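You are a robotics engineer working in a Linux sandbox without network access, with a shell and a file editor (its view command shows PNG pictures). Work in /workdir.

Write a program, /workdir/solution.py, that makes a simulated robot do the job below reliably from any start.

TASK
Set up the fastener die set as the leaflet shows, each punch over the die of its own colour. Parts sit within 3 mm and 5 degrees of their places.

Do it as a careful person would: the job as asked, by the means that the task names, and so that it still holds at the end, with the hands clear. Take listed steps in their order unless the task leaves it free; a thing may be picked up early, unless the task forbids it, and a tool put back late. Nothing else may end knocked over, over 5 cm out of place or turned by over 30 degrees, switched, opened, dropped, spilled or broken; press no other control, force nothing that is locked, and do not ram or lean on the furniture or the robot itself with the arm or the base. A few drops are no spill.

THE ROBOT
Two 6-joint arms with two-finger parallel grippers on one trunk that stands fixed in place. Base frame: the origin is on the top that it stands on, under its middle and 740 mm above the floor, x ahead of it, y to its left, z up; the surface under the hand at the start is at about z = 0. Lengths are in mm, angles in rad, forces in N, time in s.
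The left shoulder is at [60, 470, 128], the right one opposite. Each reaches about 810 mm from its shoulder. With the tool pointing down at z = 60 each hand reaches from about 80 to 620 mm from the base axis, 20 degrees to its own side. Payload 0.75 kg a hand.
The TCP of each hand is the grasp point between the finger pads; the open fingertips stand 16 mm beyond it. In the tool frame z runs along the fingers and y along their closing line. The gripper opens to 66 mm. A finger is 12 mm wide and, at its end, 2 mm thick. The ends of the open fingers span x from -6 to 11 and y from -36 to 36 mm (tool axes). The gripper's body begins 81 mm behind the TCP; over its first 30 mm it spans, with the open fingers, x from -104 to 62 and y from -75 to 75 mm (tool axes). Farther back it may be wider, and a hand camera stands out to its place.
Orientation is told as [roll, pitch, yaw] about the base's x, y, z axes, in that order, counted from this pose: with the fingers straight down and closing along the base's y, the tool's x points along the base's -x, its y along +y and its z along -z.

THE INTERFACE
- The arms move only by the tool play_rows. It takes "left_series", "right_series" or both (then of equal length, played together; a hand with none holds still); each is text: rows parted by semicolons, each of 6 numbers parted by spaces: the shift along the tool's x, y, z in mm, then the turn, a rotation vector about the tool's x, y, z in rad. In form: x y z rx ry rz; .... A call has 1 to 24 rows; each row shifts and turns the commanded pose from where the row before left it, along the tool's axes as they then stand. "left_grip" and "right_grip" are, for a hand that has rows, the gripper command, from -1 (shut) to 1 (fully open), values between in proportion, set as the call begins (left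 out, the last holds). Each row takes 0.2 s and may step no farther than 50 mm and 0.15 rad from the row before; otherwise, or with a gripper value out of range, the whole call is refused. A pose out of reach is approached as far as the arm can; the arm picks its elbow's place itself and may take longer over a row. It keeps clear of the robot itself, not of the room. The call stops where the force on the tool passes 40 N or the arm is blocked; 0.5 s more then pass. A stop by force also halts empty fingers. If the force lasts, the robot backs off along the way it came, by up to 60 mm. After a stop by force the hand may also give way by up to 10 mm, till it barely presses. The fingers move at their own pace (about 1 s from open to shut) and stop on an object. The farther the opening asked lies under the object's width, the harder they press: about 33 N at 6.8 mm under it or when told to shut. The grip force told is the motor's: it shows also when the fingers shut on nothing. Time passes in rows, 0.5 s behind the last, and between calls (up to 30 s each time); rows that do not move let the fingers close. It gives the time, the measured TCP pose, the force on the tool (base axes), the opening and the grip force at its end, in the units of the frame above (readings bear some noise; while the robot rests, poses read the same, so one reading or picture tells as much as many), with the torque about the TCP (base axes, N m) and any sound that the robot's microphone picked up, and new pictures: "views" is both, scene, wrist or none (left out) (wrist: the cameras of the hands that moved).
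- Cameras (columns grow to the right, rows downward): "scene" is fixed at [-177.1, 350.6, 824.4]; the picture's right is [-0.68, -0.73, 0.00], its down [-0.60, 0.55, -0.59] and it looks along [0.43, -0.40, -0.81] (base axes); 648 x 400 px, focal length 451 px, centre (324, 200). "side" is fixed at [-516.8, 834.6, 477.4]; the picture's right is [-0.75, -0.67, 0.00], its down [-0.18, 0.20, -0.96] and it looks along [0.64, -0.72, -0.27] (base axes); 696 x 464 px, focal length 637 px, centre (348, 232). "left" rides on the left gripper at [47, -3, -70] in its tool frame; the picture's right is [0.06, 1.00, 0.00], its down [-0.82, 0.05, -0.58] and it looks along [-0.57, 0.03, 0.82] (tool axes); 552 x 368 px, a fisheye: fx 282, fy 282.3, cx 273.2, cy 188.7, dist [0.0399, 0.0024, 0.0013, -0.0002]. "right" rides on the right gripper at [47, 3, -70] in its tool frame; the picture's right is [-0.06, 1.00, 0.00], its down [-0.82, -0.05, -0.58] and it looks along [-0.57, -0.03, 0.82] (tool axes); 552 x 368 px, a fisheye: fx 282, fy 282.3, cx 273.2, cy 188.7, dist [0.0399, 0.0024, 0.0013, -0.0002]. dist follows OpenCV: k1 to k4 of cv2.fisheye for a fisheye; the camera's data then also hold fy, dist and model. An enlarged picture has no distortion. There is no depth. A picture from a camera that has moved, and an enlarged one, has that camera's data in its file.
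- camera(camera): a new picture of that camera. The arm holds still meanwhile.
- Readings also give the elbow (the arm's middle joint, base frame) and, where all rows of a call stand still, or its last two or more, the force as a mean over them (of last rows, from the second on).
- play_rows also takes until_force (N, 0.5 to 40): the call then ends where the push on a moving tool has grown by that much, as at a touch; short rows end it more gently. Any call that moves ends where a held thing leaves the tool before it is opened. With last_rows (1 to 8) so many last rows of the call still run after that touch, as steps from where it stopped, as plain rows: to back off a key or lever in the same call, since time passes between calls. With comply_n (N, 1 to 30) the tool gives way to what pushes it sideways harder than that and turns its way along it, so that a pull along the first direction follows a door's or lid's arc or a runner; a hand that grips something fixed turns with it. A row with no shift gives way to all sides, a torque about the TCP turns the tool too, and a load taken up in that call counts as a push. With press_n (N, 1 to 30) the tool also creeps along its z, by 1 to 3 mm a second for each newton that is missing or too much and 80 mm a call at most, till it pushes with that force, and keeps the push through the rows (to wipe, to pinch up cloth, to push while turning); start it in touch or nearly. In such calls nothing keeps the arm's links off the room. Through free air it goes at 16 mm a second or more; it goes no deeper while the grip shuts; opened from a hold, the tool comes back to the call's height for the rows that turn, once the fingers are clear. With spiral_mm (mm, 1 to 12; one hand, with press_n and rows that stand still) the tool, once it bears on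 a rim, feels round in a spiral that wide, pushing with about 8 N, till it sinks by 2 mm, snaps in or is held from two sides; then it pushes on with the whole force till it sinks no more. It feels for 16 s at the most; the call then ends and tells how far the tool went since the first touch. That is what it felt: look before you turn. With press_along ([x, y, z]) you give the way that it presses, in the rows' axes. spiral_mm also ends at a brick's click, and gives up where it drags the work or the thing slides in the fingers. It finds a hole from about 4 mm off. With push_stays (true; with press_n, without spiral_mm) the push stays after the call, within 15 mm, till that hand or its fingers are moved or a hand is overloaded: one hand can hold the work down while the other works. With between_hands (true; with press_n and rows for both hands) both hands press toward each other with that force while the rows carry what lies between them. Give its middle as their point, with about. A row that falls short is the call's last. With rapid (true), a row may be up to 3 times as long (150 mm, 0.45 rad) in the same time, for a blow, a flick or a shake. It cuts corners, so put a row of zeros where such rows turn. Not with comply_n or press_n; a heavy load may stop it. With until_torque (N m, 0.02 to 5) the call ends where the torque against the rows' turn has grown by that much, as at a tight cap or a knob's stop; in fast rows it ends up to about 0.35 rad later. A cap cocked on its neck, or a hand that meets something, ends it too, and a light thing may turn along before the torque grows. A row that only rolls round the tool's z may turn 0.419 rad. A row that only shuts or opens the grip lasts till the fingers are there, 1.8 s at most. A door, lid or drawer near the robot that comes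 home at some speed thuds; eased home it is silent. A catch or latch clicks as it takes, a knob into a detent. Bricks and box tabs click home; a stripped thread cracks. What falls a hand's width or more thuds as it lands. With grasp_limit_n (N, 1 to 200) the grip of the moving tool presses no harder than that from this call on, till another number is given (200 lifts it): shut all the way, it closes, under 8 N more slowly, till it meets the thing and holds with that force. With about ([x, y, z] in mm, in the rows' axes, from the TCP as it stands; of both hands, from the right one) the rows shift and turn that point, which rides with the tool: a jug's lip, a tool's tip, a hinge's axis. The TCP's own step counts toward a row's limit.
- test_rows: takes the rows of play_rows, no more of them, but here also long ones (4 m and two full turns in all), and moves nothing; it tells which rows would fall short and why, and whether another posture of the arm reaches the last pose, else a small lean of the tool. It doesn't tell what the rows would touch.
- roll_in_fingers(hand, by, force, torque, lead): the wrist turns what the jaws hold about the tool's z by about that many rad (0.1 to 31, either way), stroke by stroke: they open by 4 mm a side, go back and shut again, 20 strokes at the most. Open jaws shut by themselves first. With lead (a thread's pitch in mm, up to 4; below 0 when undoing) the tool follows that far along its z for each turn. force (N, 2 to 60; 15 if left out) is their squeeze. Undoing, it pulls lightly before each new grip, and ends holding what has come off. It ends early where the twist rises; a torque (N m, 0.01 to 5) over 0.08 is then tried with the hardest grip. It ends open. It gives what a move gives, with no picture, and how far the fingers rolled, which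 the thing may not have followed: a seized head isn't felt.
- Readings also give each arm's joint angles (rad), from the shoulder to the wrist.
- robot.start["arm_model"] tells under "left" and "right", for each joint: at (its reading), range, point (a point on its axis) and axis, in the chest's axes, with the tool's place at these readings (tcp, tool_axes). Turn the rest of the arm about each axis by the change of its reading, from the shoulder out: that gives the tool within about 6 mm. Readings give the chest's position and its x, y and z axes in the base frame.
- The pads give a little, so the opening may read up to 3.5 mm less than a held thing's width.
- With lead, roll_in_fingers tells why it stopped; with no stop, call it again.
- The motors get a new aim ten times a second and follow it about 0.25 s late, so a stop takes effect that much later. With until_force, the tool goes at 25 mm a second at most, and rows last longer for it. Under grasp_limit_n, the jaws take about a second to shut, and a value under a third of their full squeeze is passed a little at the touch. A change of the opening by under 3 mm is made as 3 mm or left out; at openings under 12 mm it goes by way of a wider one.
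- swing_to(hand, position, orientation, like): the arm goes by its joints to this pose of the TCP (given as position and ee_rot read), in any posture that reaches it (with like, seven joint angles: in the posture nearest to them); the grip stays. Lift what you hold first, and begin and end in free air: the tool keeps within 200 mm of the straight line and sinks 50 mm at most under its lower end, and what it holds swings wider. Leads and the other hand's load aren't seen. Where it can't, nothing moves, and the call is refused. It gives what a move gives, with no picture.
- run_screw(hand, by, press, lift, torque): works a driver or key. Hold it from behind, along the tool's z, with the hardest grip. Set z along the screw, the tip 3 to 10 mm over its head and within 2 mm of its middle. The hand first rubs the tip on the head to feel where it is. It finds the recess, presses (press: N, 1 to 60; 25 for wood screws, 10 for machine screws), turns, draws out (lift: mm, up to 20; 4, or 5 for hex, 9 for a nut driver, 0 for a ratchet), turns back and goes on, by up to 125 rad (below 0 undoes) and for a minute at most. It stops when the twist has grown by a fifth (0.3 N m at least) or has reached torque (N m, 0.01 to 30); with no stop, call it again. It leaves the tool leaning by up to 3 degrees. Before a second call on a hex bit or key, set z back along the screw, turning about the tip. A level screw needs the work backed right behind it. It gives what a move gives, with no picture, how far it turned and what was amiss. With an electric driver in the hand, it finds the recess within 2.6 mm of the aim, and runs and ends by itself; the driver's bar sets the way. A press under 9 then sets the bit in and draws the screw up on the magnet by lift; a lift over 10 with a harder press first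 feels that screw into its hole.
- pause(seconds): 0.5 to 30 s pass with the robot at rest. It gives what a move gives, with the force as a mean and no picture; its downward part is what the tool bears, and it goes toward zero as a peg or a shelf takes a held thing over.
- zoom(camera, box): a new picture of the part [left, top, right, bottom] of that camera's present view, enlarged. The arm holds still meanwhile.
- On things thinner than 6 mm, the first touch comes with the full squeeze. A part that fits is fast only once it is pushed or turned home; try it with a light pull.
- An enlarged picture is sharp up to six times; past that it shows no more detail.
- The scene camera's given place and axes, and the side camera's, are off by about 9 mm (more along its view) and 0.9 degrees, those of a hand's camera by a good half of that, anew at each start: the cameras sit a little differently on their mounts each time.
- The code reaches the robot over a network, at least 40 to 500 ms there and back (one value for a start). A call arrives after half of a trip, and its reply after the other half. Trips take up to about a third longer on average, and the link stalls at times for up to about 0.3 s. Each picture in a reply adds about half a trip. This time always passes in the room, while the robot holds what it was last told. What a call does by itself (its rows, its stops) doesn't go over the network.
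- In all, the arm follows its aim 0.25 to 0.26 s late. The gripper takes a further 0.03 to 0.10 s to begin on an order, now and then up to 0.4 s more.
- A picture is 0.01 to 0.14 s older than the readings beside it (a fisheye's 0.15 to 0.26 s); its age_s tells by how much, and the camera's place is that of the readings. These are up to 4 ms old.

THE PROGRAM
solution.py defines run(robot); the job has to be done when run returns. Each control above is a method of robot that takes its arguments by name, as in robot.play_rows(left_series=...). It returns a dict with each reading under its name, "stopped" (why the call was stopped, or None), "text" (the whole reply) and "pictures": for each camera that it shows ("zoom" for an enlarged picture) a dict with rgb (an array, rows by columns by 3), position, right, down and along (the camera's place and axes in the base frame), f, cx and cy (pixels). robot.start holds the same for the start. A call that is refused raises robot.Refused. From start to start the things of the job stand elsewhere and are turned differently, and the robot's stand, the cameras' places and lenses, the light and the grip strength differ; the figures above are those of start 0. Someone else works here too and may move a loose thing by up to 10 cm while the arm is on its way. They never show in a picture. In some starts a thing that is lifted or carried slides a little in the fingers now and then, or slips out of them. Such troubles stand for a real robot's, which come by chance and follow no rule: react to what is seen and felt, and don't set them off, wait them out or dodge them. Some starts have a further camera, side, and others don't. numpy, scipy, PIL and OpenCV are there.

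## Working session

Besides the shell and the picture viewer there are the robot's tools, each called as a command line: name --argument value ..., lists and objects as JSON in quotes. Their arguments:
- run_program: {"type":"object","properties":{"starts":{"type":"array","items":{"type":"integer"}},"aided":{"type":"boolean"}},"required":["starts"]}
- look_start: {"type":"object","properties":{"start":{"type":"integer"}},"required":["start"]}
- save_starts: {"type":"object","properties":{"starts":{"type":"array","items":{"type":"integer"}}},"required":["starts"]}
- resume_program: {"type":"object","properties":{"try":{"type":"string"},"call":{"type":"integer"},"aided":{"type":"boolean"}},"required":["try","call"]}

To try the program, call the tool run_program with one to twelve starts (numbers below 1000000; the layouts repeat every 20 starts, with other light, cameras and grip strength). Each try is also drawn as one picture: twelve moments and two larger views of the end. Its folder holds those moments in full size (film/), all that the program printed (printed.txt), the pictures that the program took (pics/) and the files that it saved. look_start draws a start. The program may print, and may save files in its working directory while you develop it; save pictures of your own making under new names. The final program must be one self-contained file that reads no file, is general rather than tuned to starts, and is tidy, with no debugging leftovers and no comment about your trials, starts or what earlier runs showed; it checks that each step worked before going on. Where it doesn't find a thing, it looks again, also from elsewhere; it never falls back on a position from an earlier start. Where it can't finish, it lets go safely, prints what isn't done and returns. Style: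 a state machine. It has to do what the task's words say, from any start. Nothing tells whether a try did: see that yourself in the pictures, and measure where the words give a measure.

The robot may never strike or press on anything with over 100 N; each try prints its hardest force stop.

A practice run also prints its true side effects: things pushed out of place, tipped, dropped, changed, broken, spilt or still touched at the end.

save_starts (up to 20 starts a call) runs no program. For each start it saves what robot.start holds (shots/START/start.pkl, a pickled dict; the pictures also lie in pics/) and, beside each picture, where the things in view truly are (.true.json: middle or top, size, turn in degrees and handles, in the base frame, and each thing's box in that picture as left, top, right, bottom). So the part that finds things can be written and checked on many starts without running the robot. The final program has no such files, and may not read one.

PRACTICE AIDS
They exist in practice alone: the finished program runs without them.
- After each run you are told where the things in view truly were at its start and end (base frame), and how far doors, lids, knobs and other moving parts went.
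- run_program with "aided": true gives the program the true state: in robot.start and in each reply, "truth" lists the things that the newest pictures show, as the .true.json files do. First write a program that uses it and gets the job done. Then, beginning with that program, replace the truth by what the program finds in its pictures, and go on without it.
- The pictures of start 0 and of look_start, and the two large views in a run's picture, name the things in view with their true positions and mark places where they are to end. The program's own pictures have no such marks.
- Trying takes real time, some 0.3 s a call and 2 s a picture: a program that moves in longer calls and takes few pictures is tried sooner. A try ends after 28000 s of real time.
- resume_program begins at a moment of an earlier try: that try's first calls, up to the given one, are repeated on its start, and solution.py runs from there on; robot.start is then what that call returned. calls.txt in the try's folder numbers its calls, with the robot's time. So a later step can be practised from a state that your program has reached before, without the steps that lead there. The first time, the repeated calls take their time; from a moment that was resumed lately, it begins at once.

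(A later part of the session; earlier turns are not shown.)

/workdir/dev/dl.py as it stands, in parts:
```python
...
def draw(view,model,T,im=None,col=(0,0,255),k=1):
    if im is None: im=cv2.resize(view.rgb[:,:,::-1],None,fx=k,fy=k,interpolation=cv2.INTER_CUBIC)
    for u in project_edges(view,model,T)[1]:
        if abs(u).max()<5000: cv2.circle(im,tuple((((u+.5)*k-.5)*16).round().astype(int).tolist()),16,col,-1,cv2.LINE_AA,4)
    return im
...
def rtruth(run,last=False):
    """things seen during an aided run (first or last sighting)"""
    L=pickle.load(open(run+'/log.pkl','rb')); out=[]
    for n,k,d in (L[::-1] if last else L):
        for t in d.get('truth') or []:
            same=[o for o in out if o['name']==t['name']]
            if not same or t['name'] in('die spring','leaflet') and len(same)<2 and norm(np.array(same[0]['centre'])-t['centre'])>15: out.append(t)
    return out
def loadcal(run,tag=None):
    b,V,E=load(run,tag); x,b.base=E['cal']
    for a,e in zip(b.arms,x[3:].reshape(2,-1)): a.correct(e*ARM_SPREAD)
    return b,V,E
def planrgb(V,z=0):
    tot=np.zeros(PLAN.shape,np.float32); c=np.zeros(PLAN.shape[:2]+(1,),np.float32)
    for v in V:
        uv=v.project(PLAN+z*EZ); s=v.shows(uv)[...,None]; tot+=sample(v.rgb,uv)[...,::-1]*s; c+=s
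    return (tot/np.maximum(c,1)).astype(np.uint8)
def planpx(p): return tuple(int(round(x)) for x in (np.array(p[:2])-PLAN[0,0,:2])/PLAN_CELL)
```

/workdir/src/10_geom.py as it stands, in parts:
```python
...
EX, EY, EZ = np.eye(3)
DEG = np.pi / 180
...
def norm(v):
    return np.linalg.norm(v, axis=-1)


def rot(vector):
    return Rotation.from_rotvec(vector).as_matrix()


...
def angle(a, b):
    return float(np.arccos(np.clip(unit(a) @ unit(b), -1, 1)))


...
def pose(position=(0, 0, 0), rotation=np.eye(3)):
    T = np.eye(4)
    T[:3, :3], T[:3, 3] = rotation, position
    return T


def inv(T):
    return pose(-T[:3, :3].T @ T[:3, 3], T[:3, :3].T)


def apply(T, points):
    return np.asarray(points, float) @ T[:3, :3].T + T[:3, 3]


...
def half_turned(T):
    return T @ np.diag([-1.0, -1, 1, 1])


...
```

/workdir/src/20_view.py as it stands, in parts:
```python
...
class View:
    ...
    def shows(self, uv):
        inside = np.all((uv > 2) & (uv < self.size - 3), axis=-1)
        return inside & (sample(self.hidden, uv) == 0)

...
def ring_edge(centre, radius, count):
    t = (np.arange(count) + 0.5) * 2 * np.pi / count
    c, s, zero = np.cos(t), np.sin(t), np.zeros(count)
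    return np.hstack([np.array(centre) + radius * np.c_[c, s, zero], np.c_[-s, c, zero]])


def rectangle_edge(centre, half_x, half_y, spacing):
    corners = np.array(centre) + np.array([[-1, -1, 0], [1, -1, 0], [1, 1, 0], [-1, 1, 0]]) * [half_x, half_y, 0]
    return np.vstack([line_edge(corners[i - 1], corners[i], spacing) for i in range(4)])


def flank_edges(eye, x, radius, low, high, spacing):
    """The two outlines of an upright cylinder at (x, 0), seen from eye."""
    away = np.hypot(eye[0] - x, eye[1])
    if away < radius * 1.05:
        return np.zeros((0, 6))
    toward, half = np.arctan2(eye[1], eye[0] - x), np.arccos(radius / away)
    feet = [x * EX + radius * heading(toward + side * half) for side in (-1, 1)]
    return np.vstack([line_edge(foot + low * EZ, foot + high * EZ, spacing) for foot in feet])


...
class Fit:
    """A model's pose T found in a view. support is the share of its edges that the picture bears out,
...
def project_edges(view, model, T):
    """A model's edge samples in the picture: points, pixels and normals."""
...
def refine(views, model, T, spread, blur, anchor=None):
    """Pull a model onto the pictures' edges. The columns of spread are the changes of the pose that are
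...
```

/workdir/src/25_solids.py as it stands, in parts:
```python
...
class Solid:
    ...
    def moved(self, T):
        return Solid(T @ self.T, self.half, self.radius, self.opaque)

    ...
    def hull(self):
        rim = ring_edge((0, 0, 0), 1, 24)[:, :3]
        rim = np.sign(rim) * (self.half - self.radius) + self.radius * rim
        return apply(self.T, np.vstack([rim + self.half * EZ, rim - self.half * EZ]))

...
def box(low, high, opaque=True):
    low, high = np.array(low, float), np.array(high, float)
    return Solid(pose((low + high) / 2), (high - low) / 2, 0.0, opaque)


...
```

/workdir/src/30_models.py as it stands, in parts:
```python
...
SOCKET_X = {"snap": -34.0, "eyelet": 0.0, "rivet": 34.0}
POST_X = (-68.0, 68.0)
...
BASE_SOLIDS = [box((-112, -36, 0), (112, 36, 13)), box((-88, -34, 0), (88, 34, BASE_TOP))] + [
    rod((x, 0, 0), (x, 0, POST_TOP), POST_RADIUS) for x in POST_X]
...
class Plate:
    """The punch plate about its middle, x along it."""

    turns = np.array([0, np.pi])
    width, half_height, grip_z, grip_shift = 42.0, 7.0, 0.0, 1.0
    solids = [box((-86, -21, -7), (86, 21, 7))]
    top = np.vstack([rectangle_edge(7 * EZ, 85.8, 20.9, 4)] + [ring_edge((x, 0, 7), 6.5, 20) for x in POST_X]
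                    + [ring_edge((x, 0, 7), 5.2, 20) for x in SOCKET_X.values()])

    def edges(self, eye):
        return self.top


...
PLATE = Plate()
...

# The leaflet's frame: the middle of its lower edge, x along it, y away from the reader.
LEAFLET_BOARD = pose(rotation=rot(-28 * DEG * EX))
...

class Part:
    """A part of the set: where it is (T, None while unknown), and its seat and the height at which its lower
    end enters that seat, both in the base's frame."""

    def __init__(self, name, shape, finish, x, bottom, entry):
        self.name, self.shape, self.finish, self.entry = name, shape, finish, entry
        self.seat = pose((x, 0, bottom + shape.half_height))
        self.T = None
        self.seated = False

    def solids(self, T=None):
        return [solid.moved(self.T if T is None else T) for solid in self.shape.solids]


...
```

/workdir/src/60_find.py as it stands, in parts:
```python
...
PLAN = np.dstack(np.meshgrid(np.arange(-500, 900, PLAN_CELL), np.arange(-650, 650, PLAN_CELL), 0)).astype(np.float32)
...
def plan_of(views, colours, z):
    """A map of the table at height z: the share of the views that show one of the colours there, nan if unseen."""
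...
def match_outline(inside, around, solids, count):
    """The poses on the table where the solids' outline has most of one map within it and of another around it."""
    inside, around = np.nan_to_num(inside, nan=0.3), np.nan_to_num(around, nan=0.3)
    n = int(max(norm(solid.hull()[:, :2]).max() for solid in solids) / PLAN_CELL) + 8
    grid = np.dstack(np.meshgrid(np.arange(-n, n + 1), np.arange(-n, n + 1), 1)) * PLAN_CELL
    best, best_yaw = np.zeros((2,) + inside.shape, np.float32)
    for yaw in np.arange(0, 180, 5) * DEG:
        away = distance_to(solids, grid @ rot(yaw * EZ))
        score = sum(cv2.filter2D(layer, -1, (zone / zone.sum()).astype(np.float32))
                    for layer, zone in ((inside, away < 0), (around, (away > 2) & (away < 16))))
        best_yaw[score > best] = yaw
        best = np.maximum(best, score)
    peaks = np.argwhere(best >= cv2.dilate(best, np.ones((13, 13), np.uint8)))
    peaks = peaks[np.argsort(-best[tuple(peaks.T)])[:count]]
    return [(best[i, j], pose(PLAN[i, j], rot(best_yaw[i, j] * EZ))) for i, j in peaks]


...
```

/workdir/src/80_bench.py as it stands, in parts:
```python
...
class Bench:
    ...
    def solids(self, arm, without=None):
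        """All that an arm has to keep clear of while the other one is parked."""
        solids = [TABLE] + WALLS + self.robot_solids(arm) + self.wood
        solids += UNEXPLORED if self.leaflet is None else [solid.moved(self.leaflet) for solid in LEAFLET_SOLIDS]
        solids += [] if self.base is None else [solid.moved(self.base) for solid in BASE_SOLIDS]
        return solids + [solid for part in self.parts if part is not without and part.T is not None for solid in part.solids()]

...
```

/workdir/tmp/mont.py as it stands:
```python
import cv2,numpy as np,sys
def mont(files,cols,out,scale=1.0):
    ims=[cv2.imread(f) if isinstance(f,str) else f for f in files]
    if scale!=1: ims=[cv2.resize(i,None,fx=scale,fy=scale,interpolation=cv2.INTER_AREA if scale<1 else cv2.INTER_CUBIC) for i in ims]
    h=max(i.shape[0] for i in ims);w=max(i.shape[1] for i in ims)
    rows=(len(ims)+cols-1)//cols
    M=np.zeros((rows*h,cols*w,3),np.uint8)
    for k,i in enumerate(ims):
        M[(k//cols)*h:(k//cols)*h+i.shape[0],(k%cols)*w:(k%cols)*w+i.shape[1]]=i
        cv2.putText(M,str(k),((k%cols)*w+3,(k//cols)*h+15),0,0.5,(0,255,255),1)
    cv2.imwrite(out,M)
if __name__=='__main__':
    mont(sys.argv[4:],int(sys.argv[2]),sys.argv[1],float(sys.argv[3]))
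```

View /workdir/tmp/a.png

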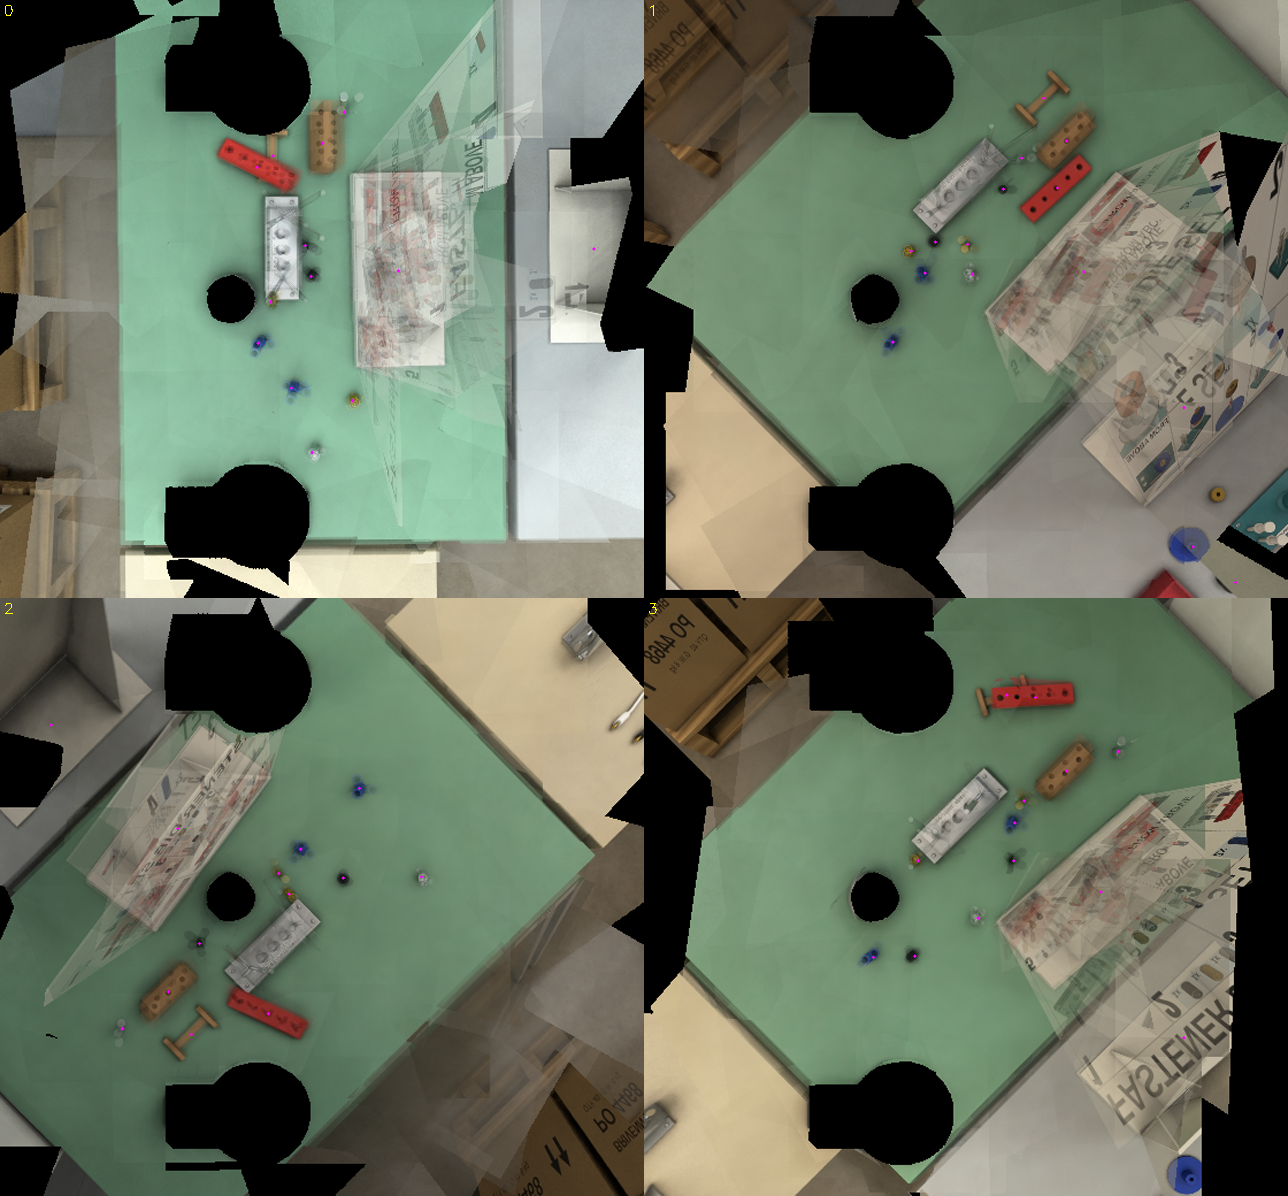

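```bash
cd /workdir && python - <<'E'
s=open('/workdir/src/20_view.py').read()
s=s.replace('''def flank_edges''','''def box_edges(eye, half, spacing):
    """The top edges of a box about the origin, and those of its bottom edges that face eye."""
    top, bottom = (rectangle_edge(z * EZ, *half[:2], spacing) for z in (half[2], -half[2]))
    return np.vstack([top, bottom[((eye - bottom[:, :3]) * np.cross(bottom[:, 3:], EZ)).sum(1) > 0]])


def flank_edges''')
open('/workdir/src/20_view.py','w').write(s)
s=open('/workdir/src/30_models.py').read()
s=s.replace('''    top = np.vstack([rectangle_edge(7 * EZ, 85.8, 20.9, 4)] + [ring_edge((x, 0, 7), 6.5, 20) for x in POST_X]
                    + [ring_edge((x, 0, 7), 5.2, 20) for x in SOCKET_X.values()])

    def edges(self, eye):
        return self.top
''','''    holes = np.vstack([ring_edge((x, 0, 7), 6.5, 20) for x in POST_X]
                      + [ring_edge((x, 0, 7), 5.2, 20) for x in SOCKET_X.values()])

    def edges(self, eye):
        return np.vstack([box_edges(eye, (85.8, 20.9, 7), 4), self.holes])
''')
i=s.index("# The leaflet's frame"); j=s.index('class Part:')
s=s[:i]+'''
class Prop:
    """A loose thing that is not part of the set, about the middle of its foot: boxes and further solids."""

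    def __init__(self, name, boxes, more=()):
        self.name, self.boxes, self.solids = name, boxes, boxes + list(more)

    def edges(self, eye):
        edges = [(solid.T, box_edges(apply(inv(solid.T), eye), solid.half, 6)) for solid in self.boxes]
        return np.vstack([np.hstack([apply(T, edge[:, :3]), edge[:, 3:] @ T[:3, :3].T]) for T, edge in edges])


BOARD = pose((0, -96, 0), rot(-28 * DEG * EX))
LEAFLET = Prop("leaflet", [box((-210, -96, 0), (210, 97, 4)), box((-210, 0, 0), (210, 4, 300)).moved(BOARD)],
               [box((-160, 0, 0), (160, 150, 220)).moved(BOARD)])
HOLDER = Prop("punch holder", [box((-65, -22, 0), (65, 22, 34))])
REST = Prop("plate rest", [box((-55, -30, 0), (-43, 30, 12)), box((43, -30, 0), (55, 30, 12)), box((-43, -7, 0), (43, 7, 5))])


'''+s[j:]
open('/workdir/src/30_models.py','w').write(s)
s=open('/workdir/src/80_bench.py').read().replace('LEAFLET_SOLIDS','LEAFLET.solids')
open('/workdir/src/80_bench.py','w').write(s)
E
cat >> src/60_find.py <<'E'
ON_TABLE = np.diag([8, 8, 1, 0.005, 0.005, 0.08])       # how a thing that stands flat may differ from its outline's match


def showing(views, model, T):
    """The views that show a good share of a model."""
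    return [view for view in views if view.shows(project_edges(view, model, T)[1]).mean() > 0.3]


def best_fit(views, model, guesses, spread, blur):
    views = showing(views, model, guesses[0])
    fits = [refine(views, model, guess, spread, blur) for guess in guesses if views]
    return max(fits, key=lambda fit: fit.support, default=Fit(guesses[0]))


def find_leaflet(views):
    green = np.clip(5 * plan_of(views, ["green"], 0), 0, 1)
    guesses = [[T, half_turned(T)] for _, T in match_outline(1 - green, green, LEAFLET.boxes[:1], 3)]
    return max((best_fit(views, LEAFLET.edges, pair, ON_TABLE, 8) for pair in guesses), key=lambda fit: fit.support)


def find_plate(views):
    red = plan_of(views, ["red"], 14)
    _, T = match_outline(red, 1 - red, PLATE.solids, 1)[0]
    leans = [(7, 0, 0), (19, 0, 0), (15, 0, 12), (15, 0, -12), (16, 22, 0), (16, -22, 0)]
    guesses = [T @ pose(z * EZ, rot(np.array([roll, pitch, 0]) * DEG)) for z, roll, pitch in leans]
    return best_fit(views, PLATE.edges, guesses, [8, 8, 8, 0.25, 0.25, 0.25], 5)


def find_wood(views, prop):
    wood = plan_of(views, ["wood"], 1.6 * prop.boxes[0].half[2])
    around = np.clip(2 * plan_of(views, ["green"], 0), 0, 1)
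    return max((best_fit(views, prop.edges, [T], ON_TABLE, 4) for _, T in match_outline(wood, around, prop.boxes, 3)),
               key=lambda fit: fit.support)


E
cat > tmp/t.py <<'E'
exec(open('dev/dl.py').read())
def err(f,ts):
    t=min(ts,key=lambda t:norm(f.T[:2,3]-t['centre'][:2])); y=np.degrees(np.arctan2(f.T[1,0],f.T[0,0]))
    return '%.2f %s y%.0f t%.0f/%d'%(f.support,(f.T[:3,3]-t['centre']).round().astype(int)[:3 if t['name']=='punch plate' else 2],(y-t['yaw']+90)%(360 if t['name']=='leaflet' else 180)-90,angle(f.T[:3,2],EZ)/DEG,t['tilt'])
def hide(V,solids,T,g):
    for v in V:
        for s in solids: v.hide(s.moved(T).hull(),g); v._edge_maps={}
for r in sorted(glob.glob('runs/010_*')):
    b,V,E=loadcal(r,'survey'); tr=rtruth(r); N=lambda n:[t for t in tr if t['name']==n]; t=time.time()
    f=find_leaflet(V); o=[err(f,N('leaflet'))]; hide(V,LEAFLET.solids,f.T,5)
    f=find_plate(V); o+=[err(f,N('punch plate'))]; hide(V,PLATE.solids,f.T,2)
    for p in HOLDER,REST:
        f=find_wood(V,p); o+=[err(f,N(p.name))]; hide(V,p.solids,f.T,2)
    print(r[-3:],' | '.join(o),round(time.time()-t))
E
python tmp/t.py
```

```text
202 0.54 [ 2 -4] y-0 t0/0 | 0.67 [ 0 -3 -1] y-1 t8/9 | 0.83 [ 1 -4] y-0 t0/0 | 0.45 [0 0] y-1 t0/0 10
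203 0.56 [-4  0] y0 t1/0 | 0.63 [-3  1  0] y0 t2/0 | 0.85 [-3  0] y-0 t0/0 | 0.60 [-3  0] y0 t1/0 9
205 0.63 [-5  2] y-0 t1/0 | 0.77 [-4  1 -1] y0 t27/27 | 0.82 [-4  1] y0 t0/0 | 0.58 [-4  0] y-1 t0/0 9
208 0.54 [4 0] y0 t2/0 | 0.78 [ 4  1 -1] y0 t8/8 | 0.87 [4 0] y0 t0/0 | 0.61 [4 0] y0 t0/0 9
211 0.46 [ 281 -473] y-3 t0/0 | 0.75 [-1 -3 -1] y-1 t8/0 | 0.87 [-2 -3] y-0 t1/0 | 0.56 [-2 -1] y-1 t0/0 9
213 0.52 [ 1 -2] y181 t1/0 | 0.64 [-2 -1  0] y0 t17/18 | 0.87 [-2 -2] y1 t0/0 | 0.53 [-3 -2] y1 t0/0 9
215 0.51 [3 6] y1 t1/0 | 0.78 [2 2 0] y1 t0/0 | 0.81 [2 4] y0 t0/0 | 0.10 [34 47] y61 t0/0 8
217 0.59 [-7  0] y-0 t0/0 | 0.64 [-6 -1  0] y0 t7/7 | 0.89 [-6  0] y0 t0/0 | 0.63 [-6  0] y1 t0/0 8
```

```bash
cd /workdir && cat > tmp/t2.py <<'E'
exec(open('dev/dl.py').read())
ims=[]
for s in (211,213,205):
    r=f'runs/010_start{s}'
    b,V,E=loadcal(r,'survey'); tr=rtruth(r)
    t=min([t for t in tr if t['name']=='leaflet'],key=lambda t:norm(t['centre']))
    T=pose([*t['centre'][:2],0],rot(t['yaw']*DEG*EZ))
    green = np.clip(5 * plan_of(V, ["green"], 0), 0, 1)
    print([(round(float(a),2),X[:2,3]) for a,X in match_outline(1 - green, green, LEAFLET.boxes[:1], 5)],t['centre'])
    f=best_fit(V,LEAFLET.edges,[T],ON_TABLE,8); print(f.support)
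    W=sorted(V,key=lambda v:-v.shows(project_edges(v,LEAFLET.edges,f.T)[1]).mean())
    ims+=[draw(v,LEAFLET.edges,f.T) for v in W[:2]]+[cv2.cvtColor((np.nan_to_num(green,nan=.5)*255).astype(np.uint8),8)]
mont(ims,3,'tmp/a.png',.8)
E
python tmp/t2.py
```

```text
[(1.6, array([610.,  55.])), (1.55, array([ 897.5, -412.5])), (1.53, array([ 895., -565.])), (1.53, array([ 895. , -562.5])), (1.53, array([ 895., -605.]))] [608.0, 61.0, 133.0]
0.5953632517206139
[(1.94, array([-115. , -152.5])), (1.49, array([ 475., -570.])), (1.41, array([-420. , -212.5])), (1.35, array([ 690., -350.])), (1.33, array([677.5, 175. ]))] [-116.0, -149.0, 133.0]
0.48824775725782865
[(1.81, array([ 540. , -142.5])), (1.42, array([365., 645.])), (1.35, array([895.,  45.])), (1.35, array([897.5,  45. ])), (1.35, array([892.5,  45. ]))] [542.0, -144.0, 133.0]
0.6662412066375728
```

View /workdir/tmp/a.png

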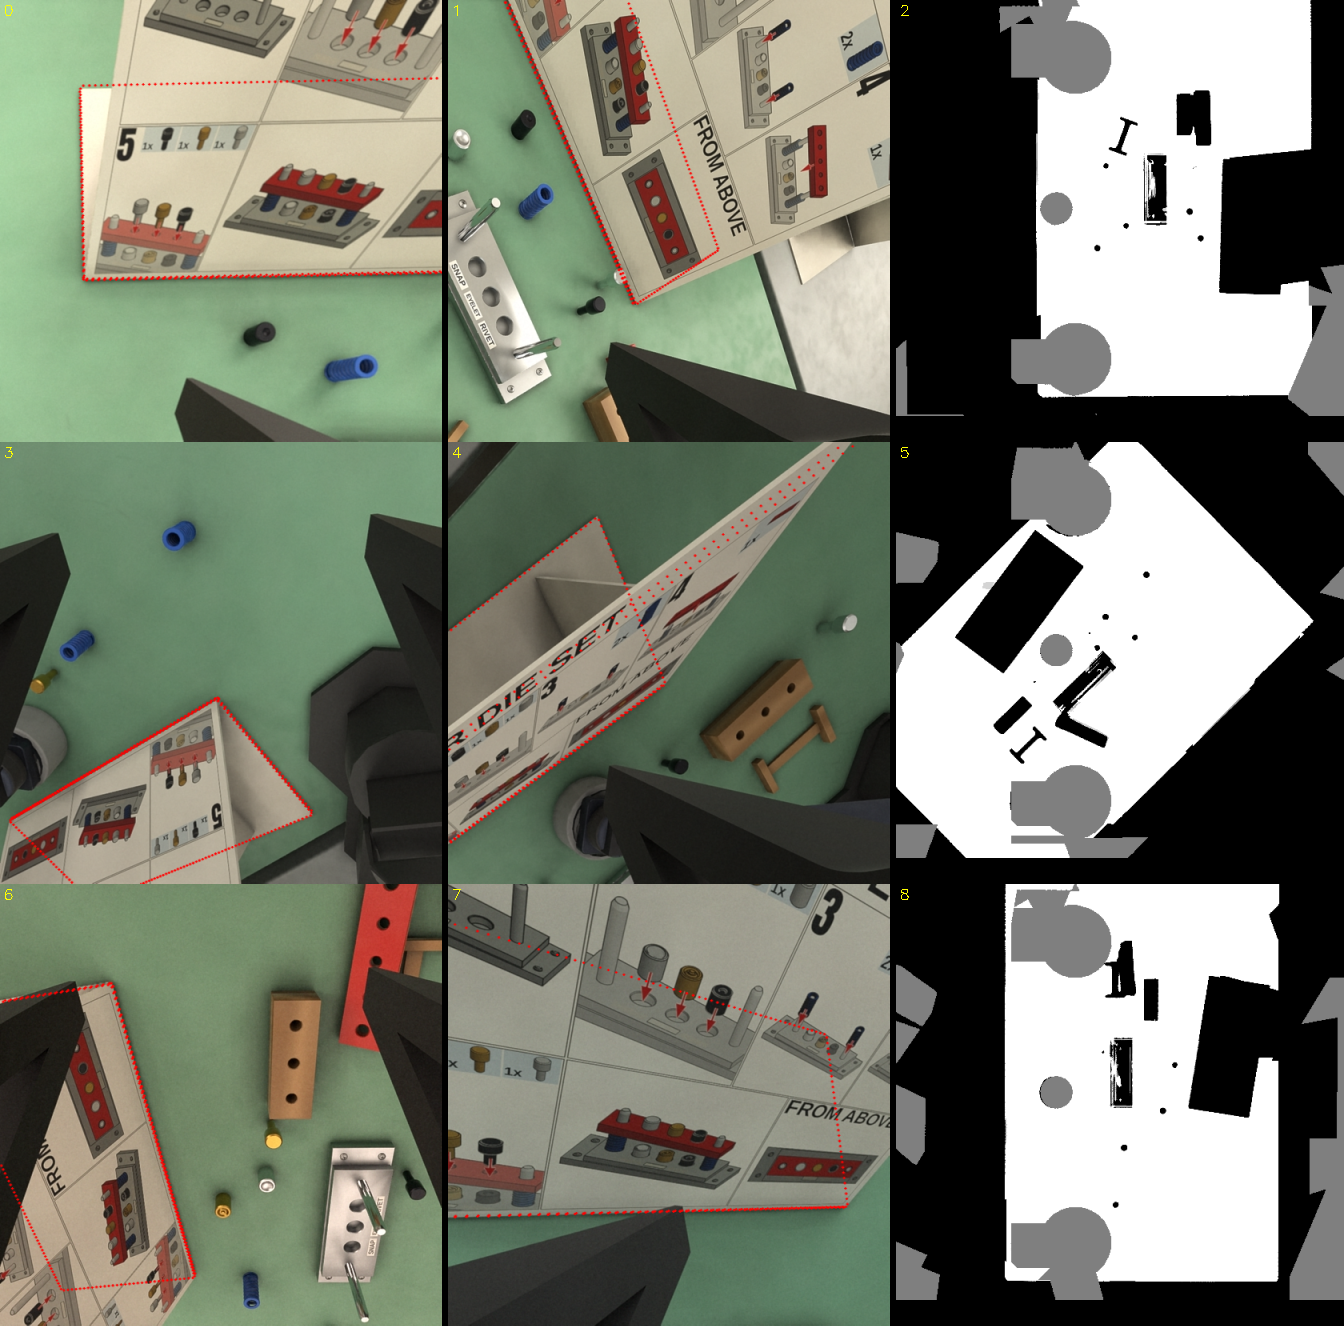

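```bash
cd /workdir && python - <<'E'
s=open('/workdir/src/60_find.py').read()
s=s.replace("np.nan_to_num(inside, nan=0.3), np.nan_to_num(around, nan=0.3)","np.nan_to_num(inside, nan=0.55), np.nan_to_num(around, nan=0.3)")
s=s.replace("(zone / zone.sum()).astype(np.float32))","np.float32(zone / zone.sum()), borderType=cv2.BORDER_CONSTANT)")
s=s.replace(".mean() > 0.3]",".mean() > 0.15]")
i=s.index('def find_leaflet'); j=s.index('def find_plate')
s=s[:i]+'''def find_leaflet(views, base):
    """The leaflet covers a patch where no view shows the table, and it faces the base."""
    green = np.clip(5 * plan_of(views, ["green"], 0), 0, 1)
    _, T = match_outline(1 - green, green, LEAFLET.boxes[:1], 1)[0]
    return best_fit(views, LEAFLET.edges, [T if (inv(T) @ base)[1, 3] < 0 else half_turned(T)], ON_TABLE, 8)


'''+s[j:]
s+='''def table_cells(views):
    """Maps of where the table is bare, and of how far it reaches."""
    bare = np.uint8(plan_of(views, ["green"], 0) > 0.45)
    _, labels, stats, _ = cv2.connectedComponentsWithStats(cv2.erode(bare, np.ones((7, 7), np.uint8)))
    largest = np.uint8(labels == 1 + np.argmax(stats[1:, cv2.CC_STAT_AREA]))
    return bare, cv2.fillConvexPoly(largest, cv2.convexHull(cv2.findNonZero(largest)), 1)


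def odd_spots(views, table):
    """The places where something small stands out from the table, the plainest first."""
    heights = np.array([8, 22, 37])
    odd = np.array([cv2.GaussianBlur(table * np.nan_to_num(1 - plan_of(views, ["green"], z), nan=0.1), (0, 0), 1.8)
                    for z in heights])
    score = odd.max(0)
    peaks = np.argwhere((score > 0.4) & (score >= cv2.dilate(score, np.ones((5, 5), np.uint8))))
    spots = []
    for i, j in peaks[np.argsort(-score[tuple(peaks.T)])]:
        if all(norm(PLAN[i, j, :2] - spot[:2]) > 17 for spot in spots):
            spots.append(PLAN[i, j] + 20 * EZ + 0*score[i,j]); SC.append(score[i,j])
    return spots


'''
open('/workdir/src/60_find.py','w').write(s)
E
cat > tmp/t.py <<'E'
exec(open('dev/dl.py').read())
def err(f,ts):
    t=min(ts,key=lambda t:norm(f.T[:2,3]-t['centre'][:2])); y=np.degrees(np.arctan2(f.T[1,0],f.T[0,0]))
    return '%.2f %s y%.0f t%.0f/%d'%(f.support,(f.T[:3,3]-t['centre']).round().astype(int)[:3 if t['name']=='punch plate' else 2],(y-t['yaw']+90)%(360 if t['name']=='leaflet' else 180)-90,angle(f.T[:3,2],EZ)/DEG,t['tilt'])
def hide(V,solids,T,g):
    for v in V:
        for s in solids: v.hide(s.moved(T).hull(),g); v._edge_maps={}
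for r in sorted(glob.glob('runs/010_*')):
    b,V,E=loadcal(r,'survey'); tr=rtruth(r); N=lambda n:[t for t in tr if t['name']==n]; t=time.time()
    f=find_leaflet(V,b.base); o=[err(f,N('leaflet'))]; hide(V,LEAFLET.solids,f.T,5)
    bare,table=table_cells(V)
    f=find_plate(V); o+=[err(f,N('punch plate'))]; hide(V,PLATE.solids,f.T,2)
    for p in HOLDER,REST:
        f=find_wood(V,p); o+=[err(f,N(p.name))]; hide(V,p.solids,f.T,2)
    hide(V,BASE_SOLIDS,b.base,2)
    SC=[]; S=odd_spots(V,table); small=[t for t in tr if max(t['size'])<45]
    print(r[-3:],' | '.join(o),round(time.time()-t))
    print('   ',' '.join('%.2f:%s'%(sc,(lambda t:t['name'][:2]+t['name'].split()[1][:2]+'%d'%norm(s[:2]-t['centre'][:2]))(min(small,key=lambda t:norm(s[:2]-t['centre'][:2])))) for sc,s in zip(SC,S)))
E
python tmp/t.py
```

```text
202 0.56 [ 2 -4] y-0 t1/0 | 0.66 [ 0 -3 -1] y-1 t8/9 | 0.83 [ 1 -4] y-0 t0/0 | 0.60 [ 0 -4] y-1 t0/0 13
    1.00:sndi181 0.99:sndi335 0.98:disp4 0.98:disp5 0.96:ridi5 0.94:eydi4 0.94:eydi434 0.94:snpu341 0.94:snpu346 0.94:snpu338 0.94:snpu350 0.94:snpu414 0.94:ripu7 0.91:sndi4 0.89:snpu341 0.89:snpu370 0.89:snpu344 0.88:snpu387 0.87:snpu388 0.87:snpu3 0.83:sndi402 0.82:sndi440 0.80:eydi328 0.79:ridi33 0.78:ridi427 0.78:ridi417 0.77:ridi422 0.77:eydi334 0.76:eydi353 0.76:eydi387 0.76:eydi405 0.75:sndi190 0.74:ridi416 0.71:eydi407 0.61:sndi395 0.60:eydi359 0.60:eydi344 0.60:eydi338 0.60:sndi410 0.58:eypu77 0.58:eypu36 0.57:eypu5 0.55:sndi288 0.55:sndi425 0.53:sndi270 0.52:sndi246 0.52:sndi226 0.52:sndi236 0.51:snpu33 0.50:snpu310 0.50:snpu304 0.50:snpu335 0.50:snpu356 0.50:snpu312 0.50:snpu337 0.50:snpu300 0.50:snpu324 0.50:snpu322 0.50:ripu172 0.48:ripu127 0.47:ripu130 0.45:disp313 0.45:ridi38 0.41:snpu195 0.40:disp399
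203 0.54 [-4  0] y0 t1/0 | 0.63 [-3  1  0] y0 t2/0 | 0.85 [-3  0] y-0 t0/0 | 0.60 [-3  0] y0 t1/0 11
    1.00:snpu397 1.00:snpu475 1.00:snpu488 1.00:snpu382 1.00:snpu589 1.00:snpu520 1.00:snpu556 1.00:snpu530 1.00:snpu543 1.00:snpu493 1.00:snpu501 1.00:snpu509 1.00:snpu496 1.00:snpu449 0.98:disp3 0.98:disp4 0.96:ridi2 0.95:eydi4 0.92:sndi4 0.91:eydi496 0.91:snpu5 0.90:eypu3 0.89:ripu3 0.88:disp418 0.87:sndi308 0.85:eydi458 0.83:eydi409 0.82:eydi419 0.68:snpu97 0.68:eydi381 0.66:eydi365 0.63:disp370 0.61:eydi365 0.61:eydi369 0.61:sndi315 0.55:snpu471 0.49:snpu565 0.49:sndi319 0.49:disp323 0.48:disp344 0.42:disp337 0.41:disp308
205 0.63 [-5  1] y-0 t1/0 | 0.77 [-4  1 -1] y0 t27/27 | 0.83 [-4  1] y0 t0/0 | 0.57 [-4  0] y-1 t0/0 11
    1.00:eypu575 0.99:eypu392 0.99:disp375 0.99:disp406 0.99:disp393 0.99:disp451 0.99:disp354 0.99:disp340 0.99:disp344 0.99:ridi492 0.99:ridi489 0.99:disp338 0.99:ridi496 0.99:ridi502 0.99:eypu526 0.98:eydi326 0.98:ridi529 0.98:disp3 0.97:disp4 0.97:snpu177 0.97:ridi519 0.97:snpu161 0.96:ridi6 0.95:eydi5 0.93:snpu122 0.92:sndi4 0.91:eypu4 0.91:ripu2 0.89:snpu143 0.89:snpu4 0.87:eypu489 0.86:snpu201 0.86:eypu519 0.86:eypu451 0.85:eypu455 0.85:eypu537 0.85:eypu548 0.84:snpu248 0.83:eypu458 0.81:eypu453 0.61:ripu245 0.59:snpu452 0.50:ridi263 0.48:snpu330 0.48:ridi425 0.48:ridi499 0.48:ridi440 0.48:ridi455 0.48:ridi471 0.47:ridi330
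208 0.58 [4 0] y0 t2/0 | 0.78 [ 4  1 -1] y0 t8/8 | 0.87 [4 0] y0 t0/0 | 0.61 [4 0] y0 t0/0 11
    1.00:snpu320 1.00:snpu333 1.00:snpu312 1.00:snpu400 1.00:snpu419 1.00:snpu344 1.00:snpu285 1.00:snpu290 1.00:snpu460 1.00:snpu298 1.00:snpu305 1.00:snpu441 1.00:snpu392 1.00:snpu423 1.00:disp474 1.00:disp466 1.00:snpu311 1.00:snpu268 1.00:snpu300 1.00:snpu375 1.00:snpu389 1.00:snpu365 1.00:snpu422 1.00:snpu316 1.00:snpu351 1.00:snpu341 1.00:snpu458 1.00:snpu443 1.00:snpu299 1.00:snpu335 1.00:snpu327 1.00:snpu411 1.00:snpu602 1.00:snpu402 1.00:snpu505 1.00:snpu372 1.00:snpu382 1.00:snpu345 1.00:snpu354 1.00:snpu540 0.98:disp4 0.98:disp4 0.96:ridi4 0.94:eydi3 0.93:ridi441 0.92:ridi561 0.92:eydi384 0.91:eydi401 0.91:eydi313 0.90:sndi3 0.90:eydi423 0.90:ridi408 0.90:eydi304 0.90:eydi422 0.90:eydi438 0.90:eydi467 0.90:eydi492 0.89:ridi548 0.89:ridi518 0.89:ridi490 0.89:ripu4 0.89:ridi466 0.88:ridi503 0.87:snpu4 0.85:eydi337 0.72:eypu58 0.67:snpu546 0.67:disp215 0.66:disp278 0.66:disp303 0.63:ridi475 0.63:ridi514 0.62:snpu573 0.62:ridi451 0.62:snpu559 0.61:snpu543 0.54:eypu119 0.52:ridi409 0.52:ridi382 0.52:ridi390 0.52:ridi381 0.52:ridi386 0.52:ridi383 0.52:ridi400 0.52:ridi382 0.52:ridi381 0.52:ridi394 0.51:disp208 0.51:disp187 0.51:disp247 0.50:ridi367 0.50:ridi361 0.50:ridi364 0.50:ridi362 0.50:ridi392 0.50:ridi379 0.50:ridi386 0.50:ridi374 0.50:ridi361 0.50:ridi361 0.50:snpu352 0.50:snpu310 0.50:snpu350 0.50:snpu339 0.50:snpu334 0.50:snpu349 0.50:snpu323 0.50:snpu295 0.50:snpu289 0.50:snpu311 0.50:snpu329 0.50:snpu320 0.50:snpu303 0.50:ridi361 0.50:ripu165 0.50:disp339 0.49:disp386 0.49:disp360 0.49:disp417 0.48:ridi410 0.46:eypu119 0.46:eypu97
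211 0.59 [ 1 -3] y-0 t0/0 | 0.75 [-1 -3 -1] y-1 t8/0 | 0.88 [-2 -3] y-0 t1/0 | 0.57 [-2 -1] y-1 t0/0 11
    1.00:snpu311 1.00:snpu318 1.00:snpu358 1.00:snpu337 1.00:snpu529 1.00:snpu618 1.00:snpu501 1.00:snpu410 1.00:snpu477 1.00:snpu395 1.00:snpu448 1.00:snpu579 1.00:ridi407 0.98:disp427 0.98:disp2 0.97:disp3 0.96:ridi3 0.94:eypu1 0.94:eydi1 0.92:eypu218 0.90:sndi1 0.89:ripu3 0.88:snpu4 0.75:disp444 0.73:ridi471 0.73:ridi471 0.73:ridi472 0.67:sndi460 0.67:disp457 0.67:sndi466 0.67:disp463 0.67:ripu169 0.66:eypu522 0.65:ripu538 0.64:ridi484 0.64:ridi479 0.64:ridi508 0.64:eypu519 0.64:ridi491 0.63:eypu324 0.63:eypu518 0.62:ripu528 0.60:eypu530 0.60:eypu201 0.58:ripu227 0.48:eypu227 0.41:ripu527
213 0.56 [ 2 -1] y1 t1/0 | 0.65 [-2 -1  0] y0 t17/18 | 0.88 [-2 -2] y1 t0/0 | 0.53 [-3 -2] y1 t0/0 11
    1.00:disp421 1.00:disp418 1.00:disp415 1.00:disp403 1.00:disp392 1.00:disp376 1.00:disp384 1.00:snpu362 1.00:snpu439 1.00:snpu288 1.00:snpu301 1.00:snpu312 1.00:snpu322 1.00:sndi347 1.00:disp390 1.00:snpu361 0.99:disp362 0.98:sndi359 0.98:sndi312 0.98:sndi300 0.98:sndi329 0.98:disp2 0.98:disp3 0.97:sndi332 0.95:ridi2 0.94:eydi0 0.92:eypu1 0.91:sndi3 0.89:ripu2 0.89:ripu338 0.88:snpu4 0.85:snpu294 0.81:eydi27 0.78:ripu371 0.77:ripu365 0.77:ripu377 0.76:snpu472 0.75:snpu384 0.71:snpu277 0.69:snpu283 0.68:snpu277 0.66:sndi229 0.60:sndi387 0.58:disp369 0.57:ridi434 0.56:sndi286 0.54:sndi270 0.54:sndi231 0.53:sndi258 0.52:sndi250 0.52:sndi240 0.51:sndi231 0.51:snpu193 0.50:disp306 0.50:disp318 0.50:sndi293 0.50:sndi288 0.50:sndi287 0.49:sndi244 0.49:sndi254 0.49:sndi265 0.49:sndi275 0.49:sndi288 0.41:ripu474 0.41:disp274
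215 0.61 [1 5] y0 t0/0 | 0.78 [2 2 0] y1 t0/0 | 0.81 [2 4] y0 t0/0 | 0.59 [2 1] y1 t0/0 10
    1.00:snpu250 1.00:snpu248 1.00:snpu257 1.00:snpu268 1.00:sndi519 1.00:snpu478 0.99:sndi476 0.99:disp469 0.99:ridi422 0.99:snpu425 0.99:snpu428 0.99:snpu433 0.99:ridi430 0.99:snpu429 0.99:snpu454 0.99:snpu423 0.99:disp421 0.99:disp432 0.99:disp424 0.99:disp450 0.99:disp444 0.99:disp439 0.99:disp428 0.99:disp6 0.99:snpu419 0.98:disp3 0.98:snpu305 0.98:sndi346 0.98:sndi351 0.98:sndi347 0.98:sndi348 0.98:sndi346 0.98:sndi354 0.96:snpu258 0.95:ridi1 0.94:eydi2 0.92:snpu367 0.91:sndi3 0.91:snpu276 0.91:snpu284 0.91:snpu269 0.90:snpu9 0.89:ripu1 0.88:snpu433 0.88:snpu458 0.75:ripu360 0.73:disp30 0.72:sndi574 0.70:sndi543 0.69:snpu281 0.63:sndi548 0.62:sndi505 0.62:sndi495 0.62:sndi522 0.62:sndi488 0.62:sndi514 0.50:sndi360 0.50:sndi387 0.50:sndi373 0.50:sndi354 0.50:sndi350 0.50:sndi365 0.50:sndi452 0.50:sndi435 0.50:sndi470 0.50:sndi483 0.50:sndi419 0.46:disp31 0.43:ripu286 0.41:ripu102
217 0.60 [-7  0] y-0 t0/0 | 0.64 [-6 -1  0] y0 t7/7 | 0.89 [-6  0] y0 t0/0 | 0.63 [-6  0] y1 t0/0 11
    1.00:snpu278 1.00:snpu283 1.00:snpu289 1.00:eypu463 1.00:snpu341 1.00:eypu443 1.00:snpu322 1.00:snpu296 1.00:snpu283 1.00:snpu285 0.99:disp385 0.98:disp7 0.98:disp5 0.96:ridi8 0.95:eydi6 0.93:ridi373 0.90:eypu7 0.90:sndi6 0.88:ripu8 0.86:snpu5 0.73:eydi345 0.66:eydi352 0.66:eydi363 0.66:eydi373 0.62:sndi310 0.62:ridi319 0.60:disp156 0.59:eydi142 0.59:disp111 0.57:eydi365 0.50:disp296 0.50:disp286 0.50:disp291 0.50:disp283 0.49:ridi338 0.49:sndi289 0.49:eydi420 0.42:eypu204
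```

```bash
cd /workdir && python - <<'E'
s=open('/workdir/src/60_find.py').read()
i=s.index('def table_cells')
s=s[:i]+'''def odd_spots(views):
    """The places where something small stands out from the table, the plainest first."""
    score = 0
    for z in (8, 22, 37):
        odd = 1 - plan_of(views, ["green"], z)
        seen, odd = np.float32(np.isfinite(odd)), np.nan_to_num(odd)
        around = (cv2.blur(odd, (37, 37)) + 0.03) / (cv2.blur(seen, (37, 37)) + 0.03)
        score = np.maximum(score, cv2.GaussianBlur(odd, (0, 0), 1.8) - 2 * np.maximum(around - 0.12, 0))
    peaks = np.argwhere((score > 0.35) & (score >= cv2.dilate(score, np.ones((5, 5), np.uint8))))
    spots = []
    for i, j in peaks[np.argsort(-score[tuple(peaks.T)])]:
        if all(norm(PLAN[i, j, :2] - spot[:2]) > 17 for spot in spots):
            spots.append(PLAN[i, j] + 20 * EZ); SC.append(score[i,j])
    return spots


'''
open('/workdir/src/60_find.py','w').write(s)
E
sed -i 's/^    bare,table=.*$//; s/odd_spots(V,table)/odd_spots(V)/; s/^    print(r\[-3:\].*$//' tmp/t.py; python tmp/t.py
```

```text
    0.97:disp5 0.95:disp4 0.94:eydi4 0.93:ridi3 0.91:sndi4 0.87:snpu3 0.86:ripu3 0.61:ridi32 0.52:eypu5 0.51:snpu33 0.50:eypu80 0.47:ripu129 0.44:ripu172 0.42:ridi37
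    0.95:disp3 0.93:ridi2 0.92:sndi4 0.91:snpu5 0.90:eydi4 0.90:eypu3 0.89:disp5 0.89:sndi843 0.89:ripu3 0.75:snpu411 0.68:sndi826 0.57:snpu397 0.54:snpu482 0.52:sndi834 0.51:snpu458 0.44:snpu97 0.40:snpu96 0.38:snpu380 0.38:snpu586 0.35:disp416
    0.97:disp3 0.96:ridi6 0.95:eydi5 0.94:disp4 0.92:sndi4 0.91:eypu4 0.90:ripu2 0.89:snpu4 0.80:snpu454 0.79:snpu485 0.78:eypu489 0.77:eypu451 0.77:snpu472 0.77:eypu519 0.76:eypu537 0.76:eypu458 0.74:eypu472 0.74:snpu116 0.74:eypu455 0.73:snpu459 0.66:snpu204 0.64:snpu163 0.61:snpu449 0.60:snpu253 0.55:snpu452 0.55:ripu250 0.52:eypu435 0.49:snpu147
    0.97:disp4 0.96:disp4 0.96:ridi4 0.94:eydi3 0.90:sndi3 0.89:ripu4 0.87:snpu4 0.81:snpu481 0.79:snpu307 0.78:snpu456 0.78:snpu300 0.77:snpu422 0.76:snpu393 0.76:snpu352 0.76:snpu376 0.76:snpu315 0.75:snpu322 0.65:ridi436 0.65:snpu576 0.64:ridi421 0.59:ridi406 0.58:snpu337 0.49:ridi462 0.48:ridi462 0.47:ridi437 0.47:ripu167 0.45:snpu517 0.45:snpu538 0.44:ridi422 0.44:eypu59 0.43:ridi405 0.43:ridi410 0.43:ridi545 0.39:eypu97 0.37:eypu139
    0.96:ridi3 0.95:disp0 0.94:eypu1 0.94:disp2 0.94:eydi1 0.90:sndi1 0.89:ripu3 0.88:snpu4 0.65:eypu522 0.65:ripu538 0.64:eypu519 0.63:eypu518 0.62:ripu528 0.60:eypu530 0.50:ridi438 0.44:ridi399 0.41:ripu527 0.41:ridi405 0.41:ripu229 0.36:ripu531
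    0.97:disp3 0.96:disp2 0.95:ridi2 0.92:eypu1 0.92:eydi0 0.91:sndi3 0.89:ripu2 0.88:snpu4 0.85:snpu445 0.78:eydi27 0.55:snpu431 0.49:snpu193 0.44:disp412 0.40:snpu304 0.39:snpu294 0.38:disp426 0.38:snpu362 0.38:snpu364 0.37:snpu361 0.37:disp413
    0.95:ridi1 0.94:eydi2 0.91:sndi3 0.90:snpu9 0.89:ripu1 0.86:disp3 0.81:disp3 0.71:sndi359 0.67:sndi524 0.54:sndi347 0.53:sndi540 0.51:sndi566 0.46:sndi346 0.46:sndi348 0.45:sndi496 0.45:sndi540 0.45:sndi522 0.45:sndi522 0.45:sndi510 0.45:sndi530 0.45:sndi503 0.45:sndi539 0.39:snpu442 0.38:snpu418 0.38:snpu419 0.38:disp27 0.37:ripu104 0.36:snpu442 0.36:snpu437 0.36:snpu433
    0.98:disp5 0.96:ridi8 0.95:eydi6 0.91:disp7 0.90:eypu7 0.90:sndi6 0.88:ripu8 0.86:snpu5 0.71:eypu473 0.54:disp111 0.51:eydi142 0.49:disp385 0.48:eydi156 0.39:eypu201 0.36:snpu27 0.35:eypu463
```

```bash
cd /workdir && cat > tmp/t2.py <<'E'
exec(open('dev/dl.py').read())
ims=[]
for s in (205,208,215):
    b,V,E=loadcal(f'runs/010_start{s}','survey')
    f=find_leaflet(V,b.base)
    for v in V:
        for so in LEAFLET.solids: v.hide(so.moved(f.T).hull(),5)
    SC=[];S=odd_spots(V)
    g=plan_of(V,['green'],22); im=cv2.cvtColor((np.nan_to_num(g,nan=.5)*255).astype(np.uint8),8); im2=planrgb(V,22)
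    for p in S: cv2.circle(im2,planpx(p),5,(0,0,255),1)
    ims+=[im,im2]
mont(ims[::2]+ims[1::2],3,'tmp/a.png',.8)
E
python tmp/t2.py
```

```text
(no output)
```

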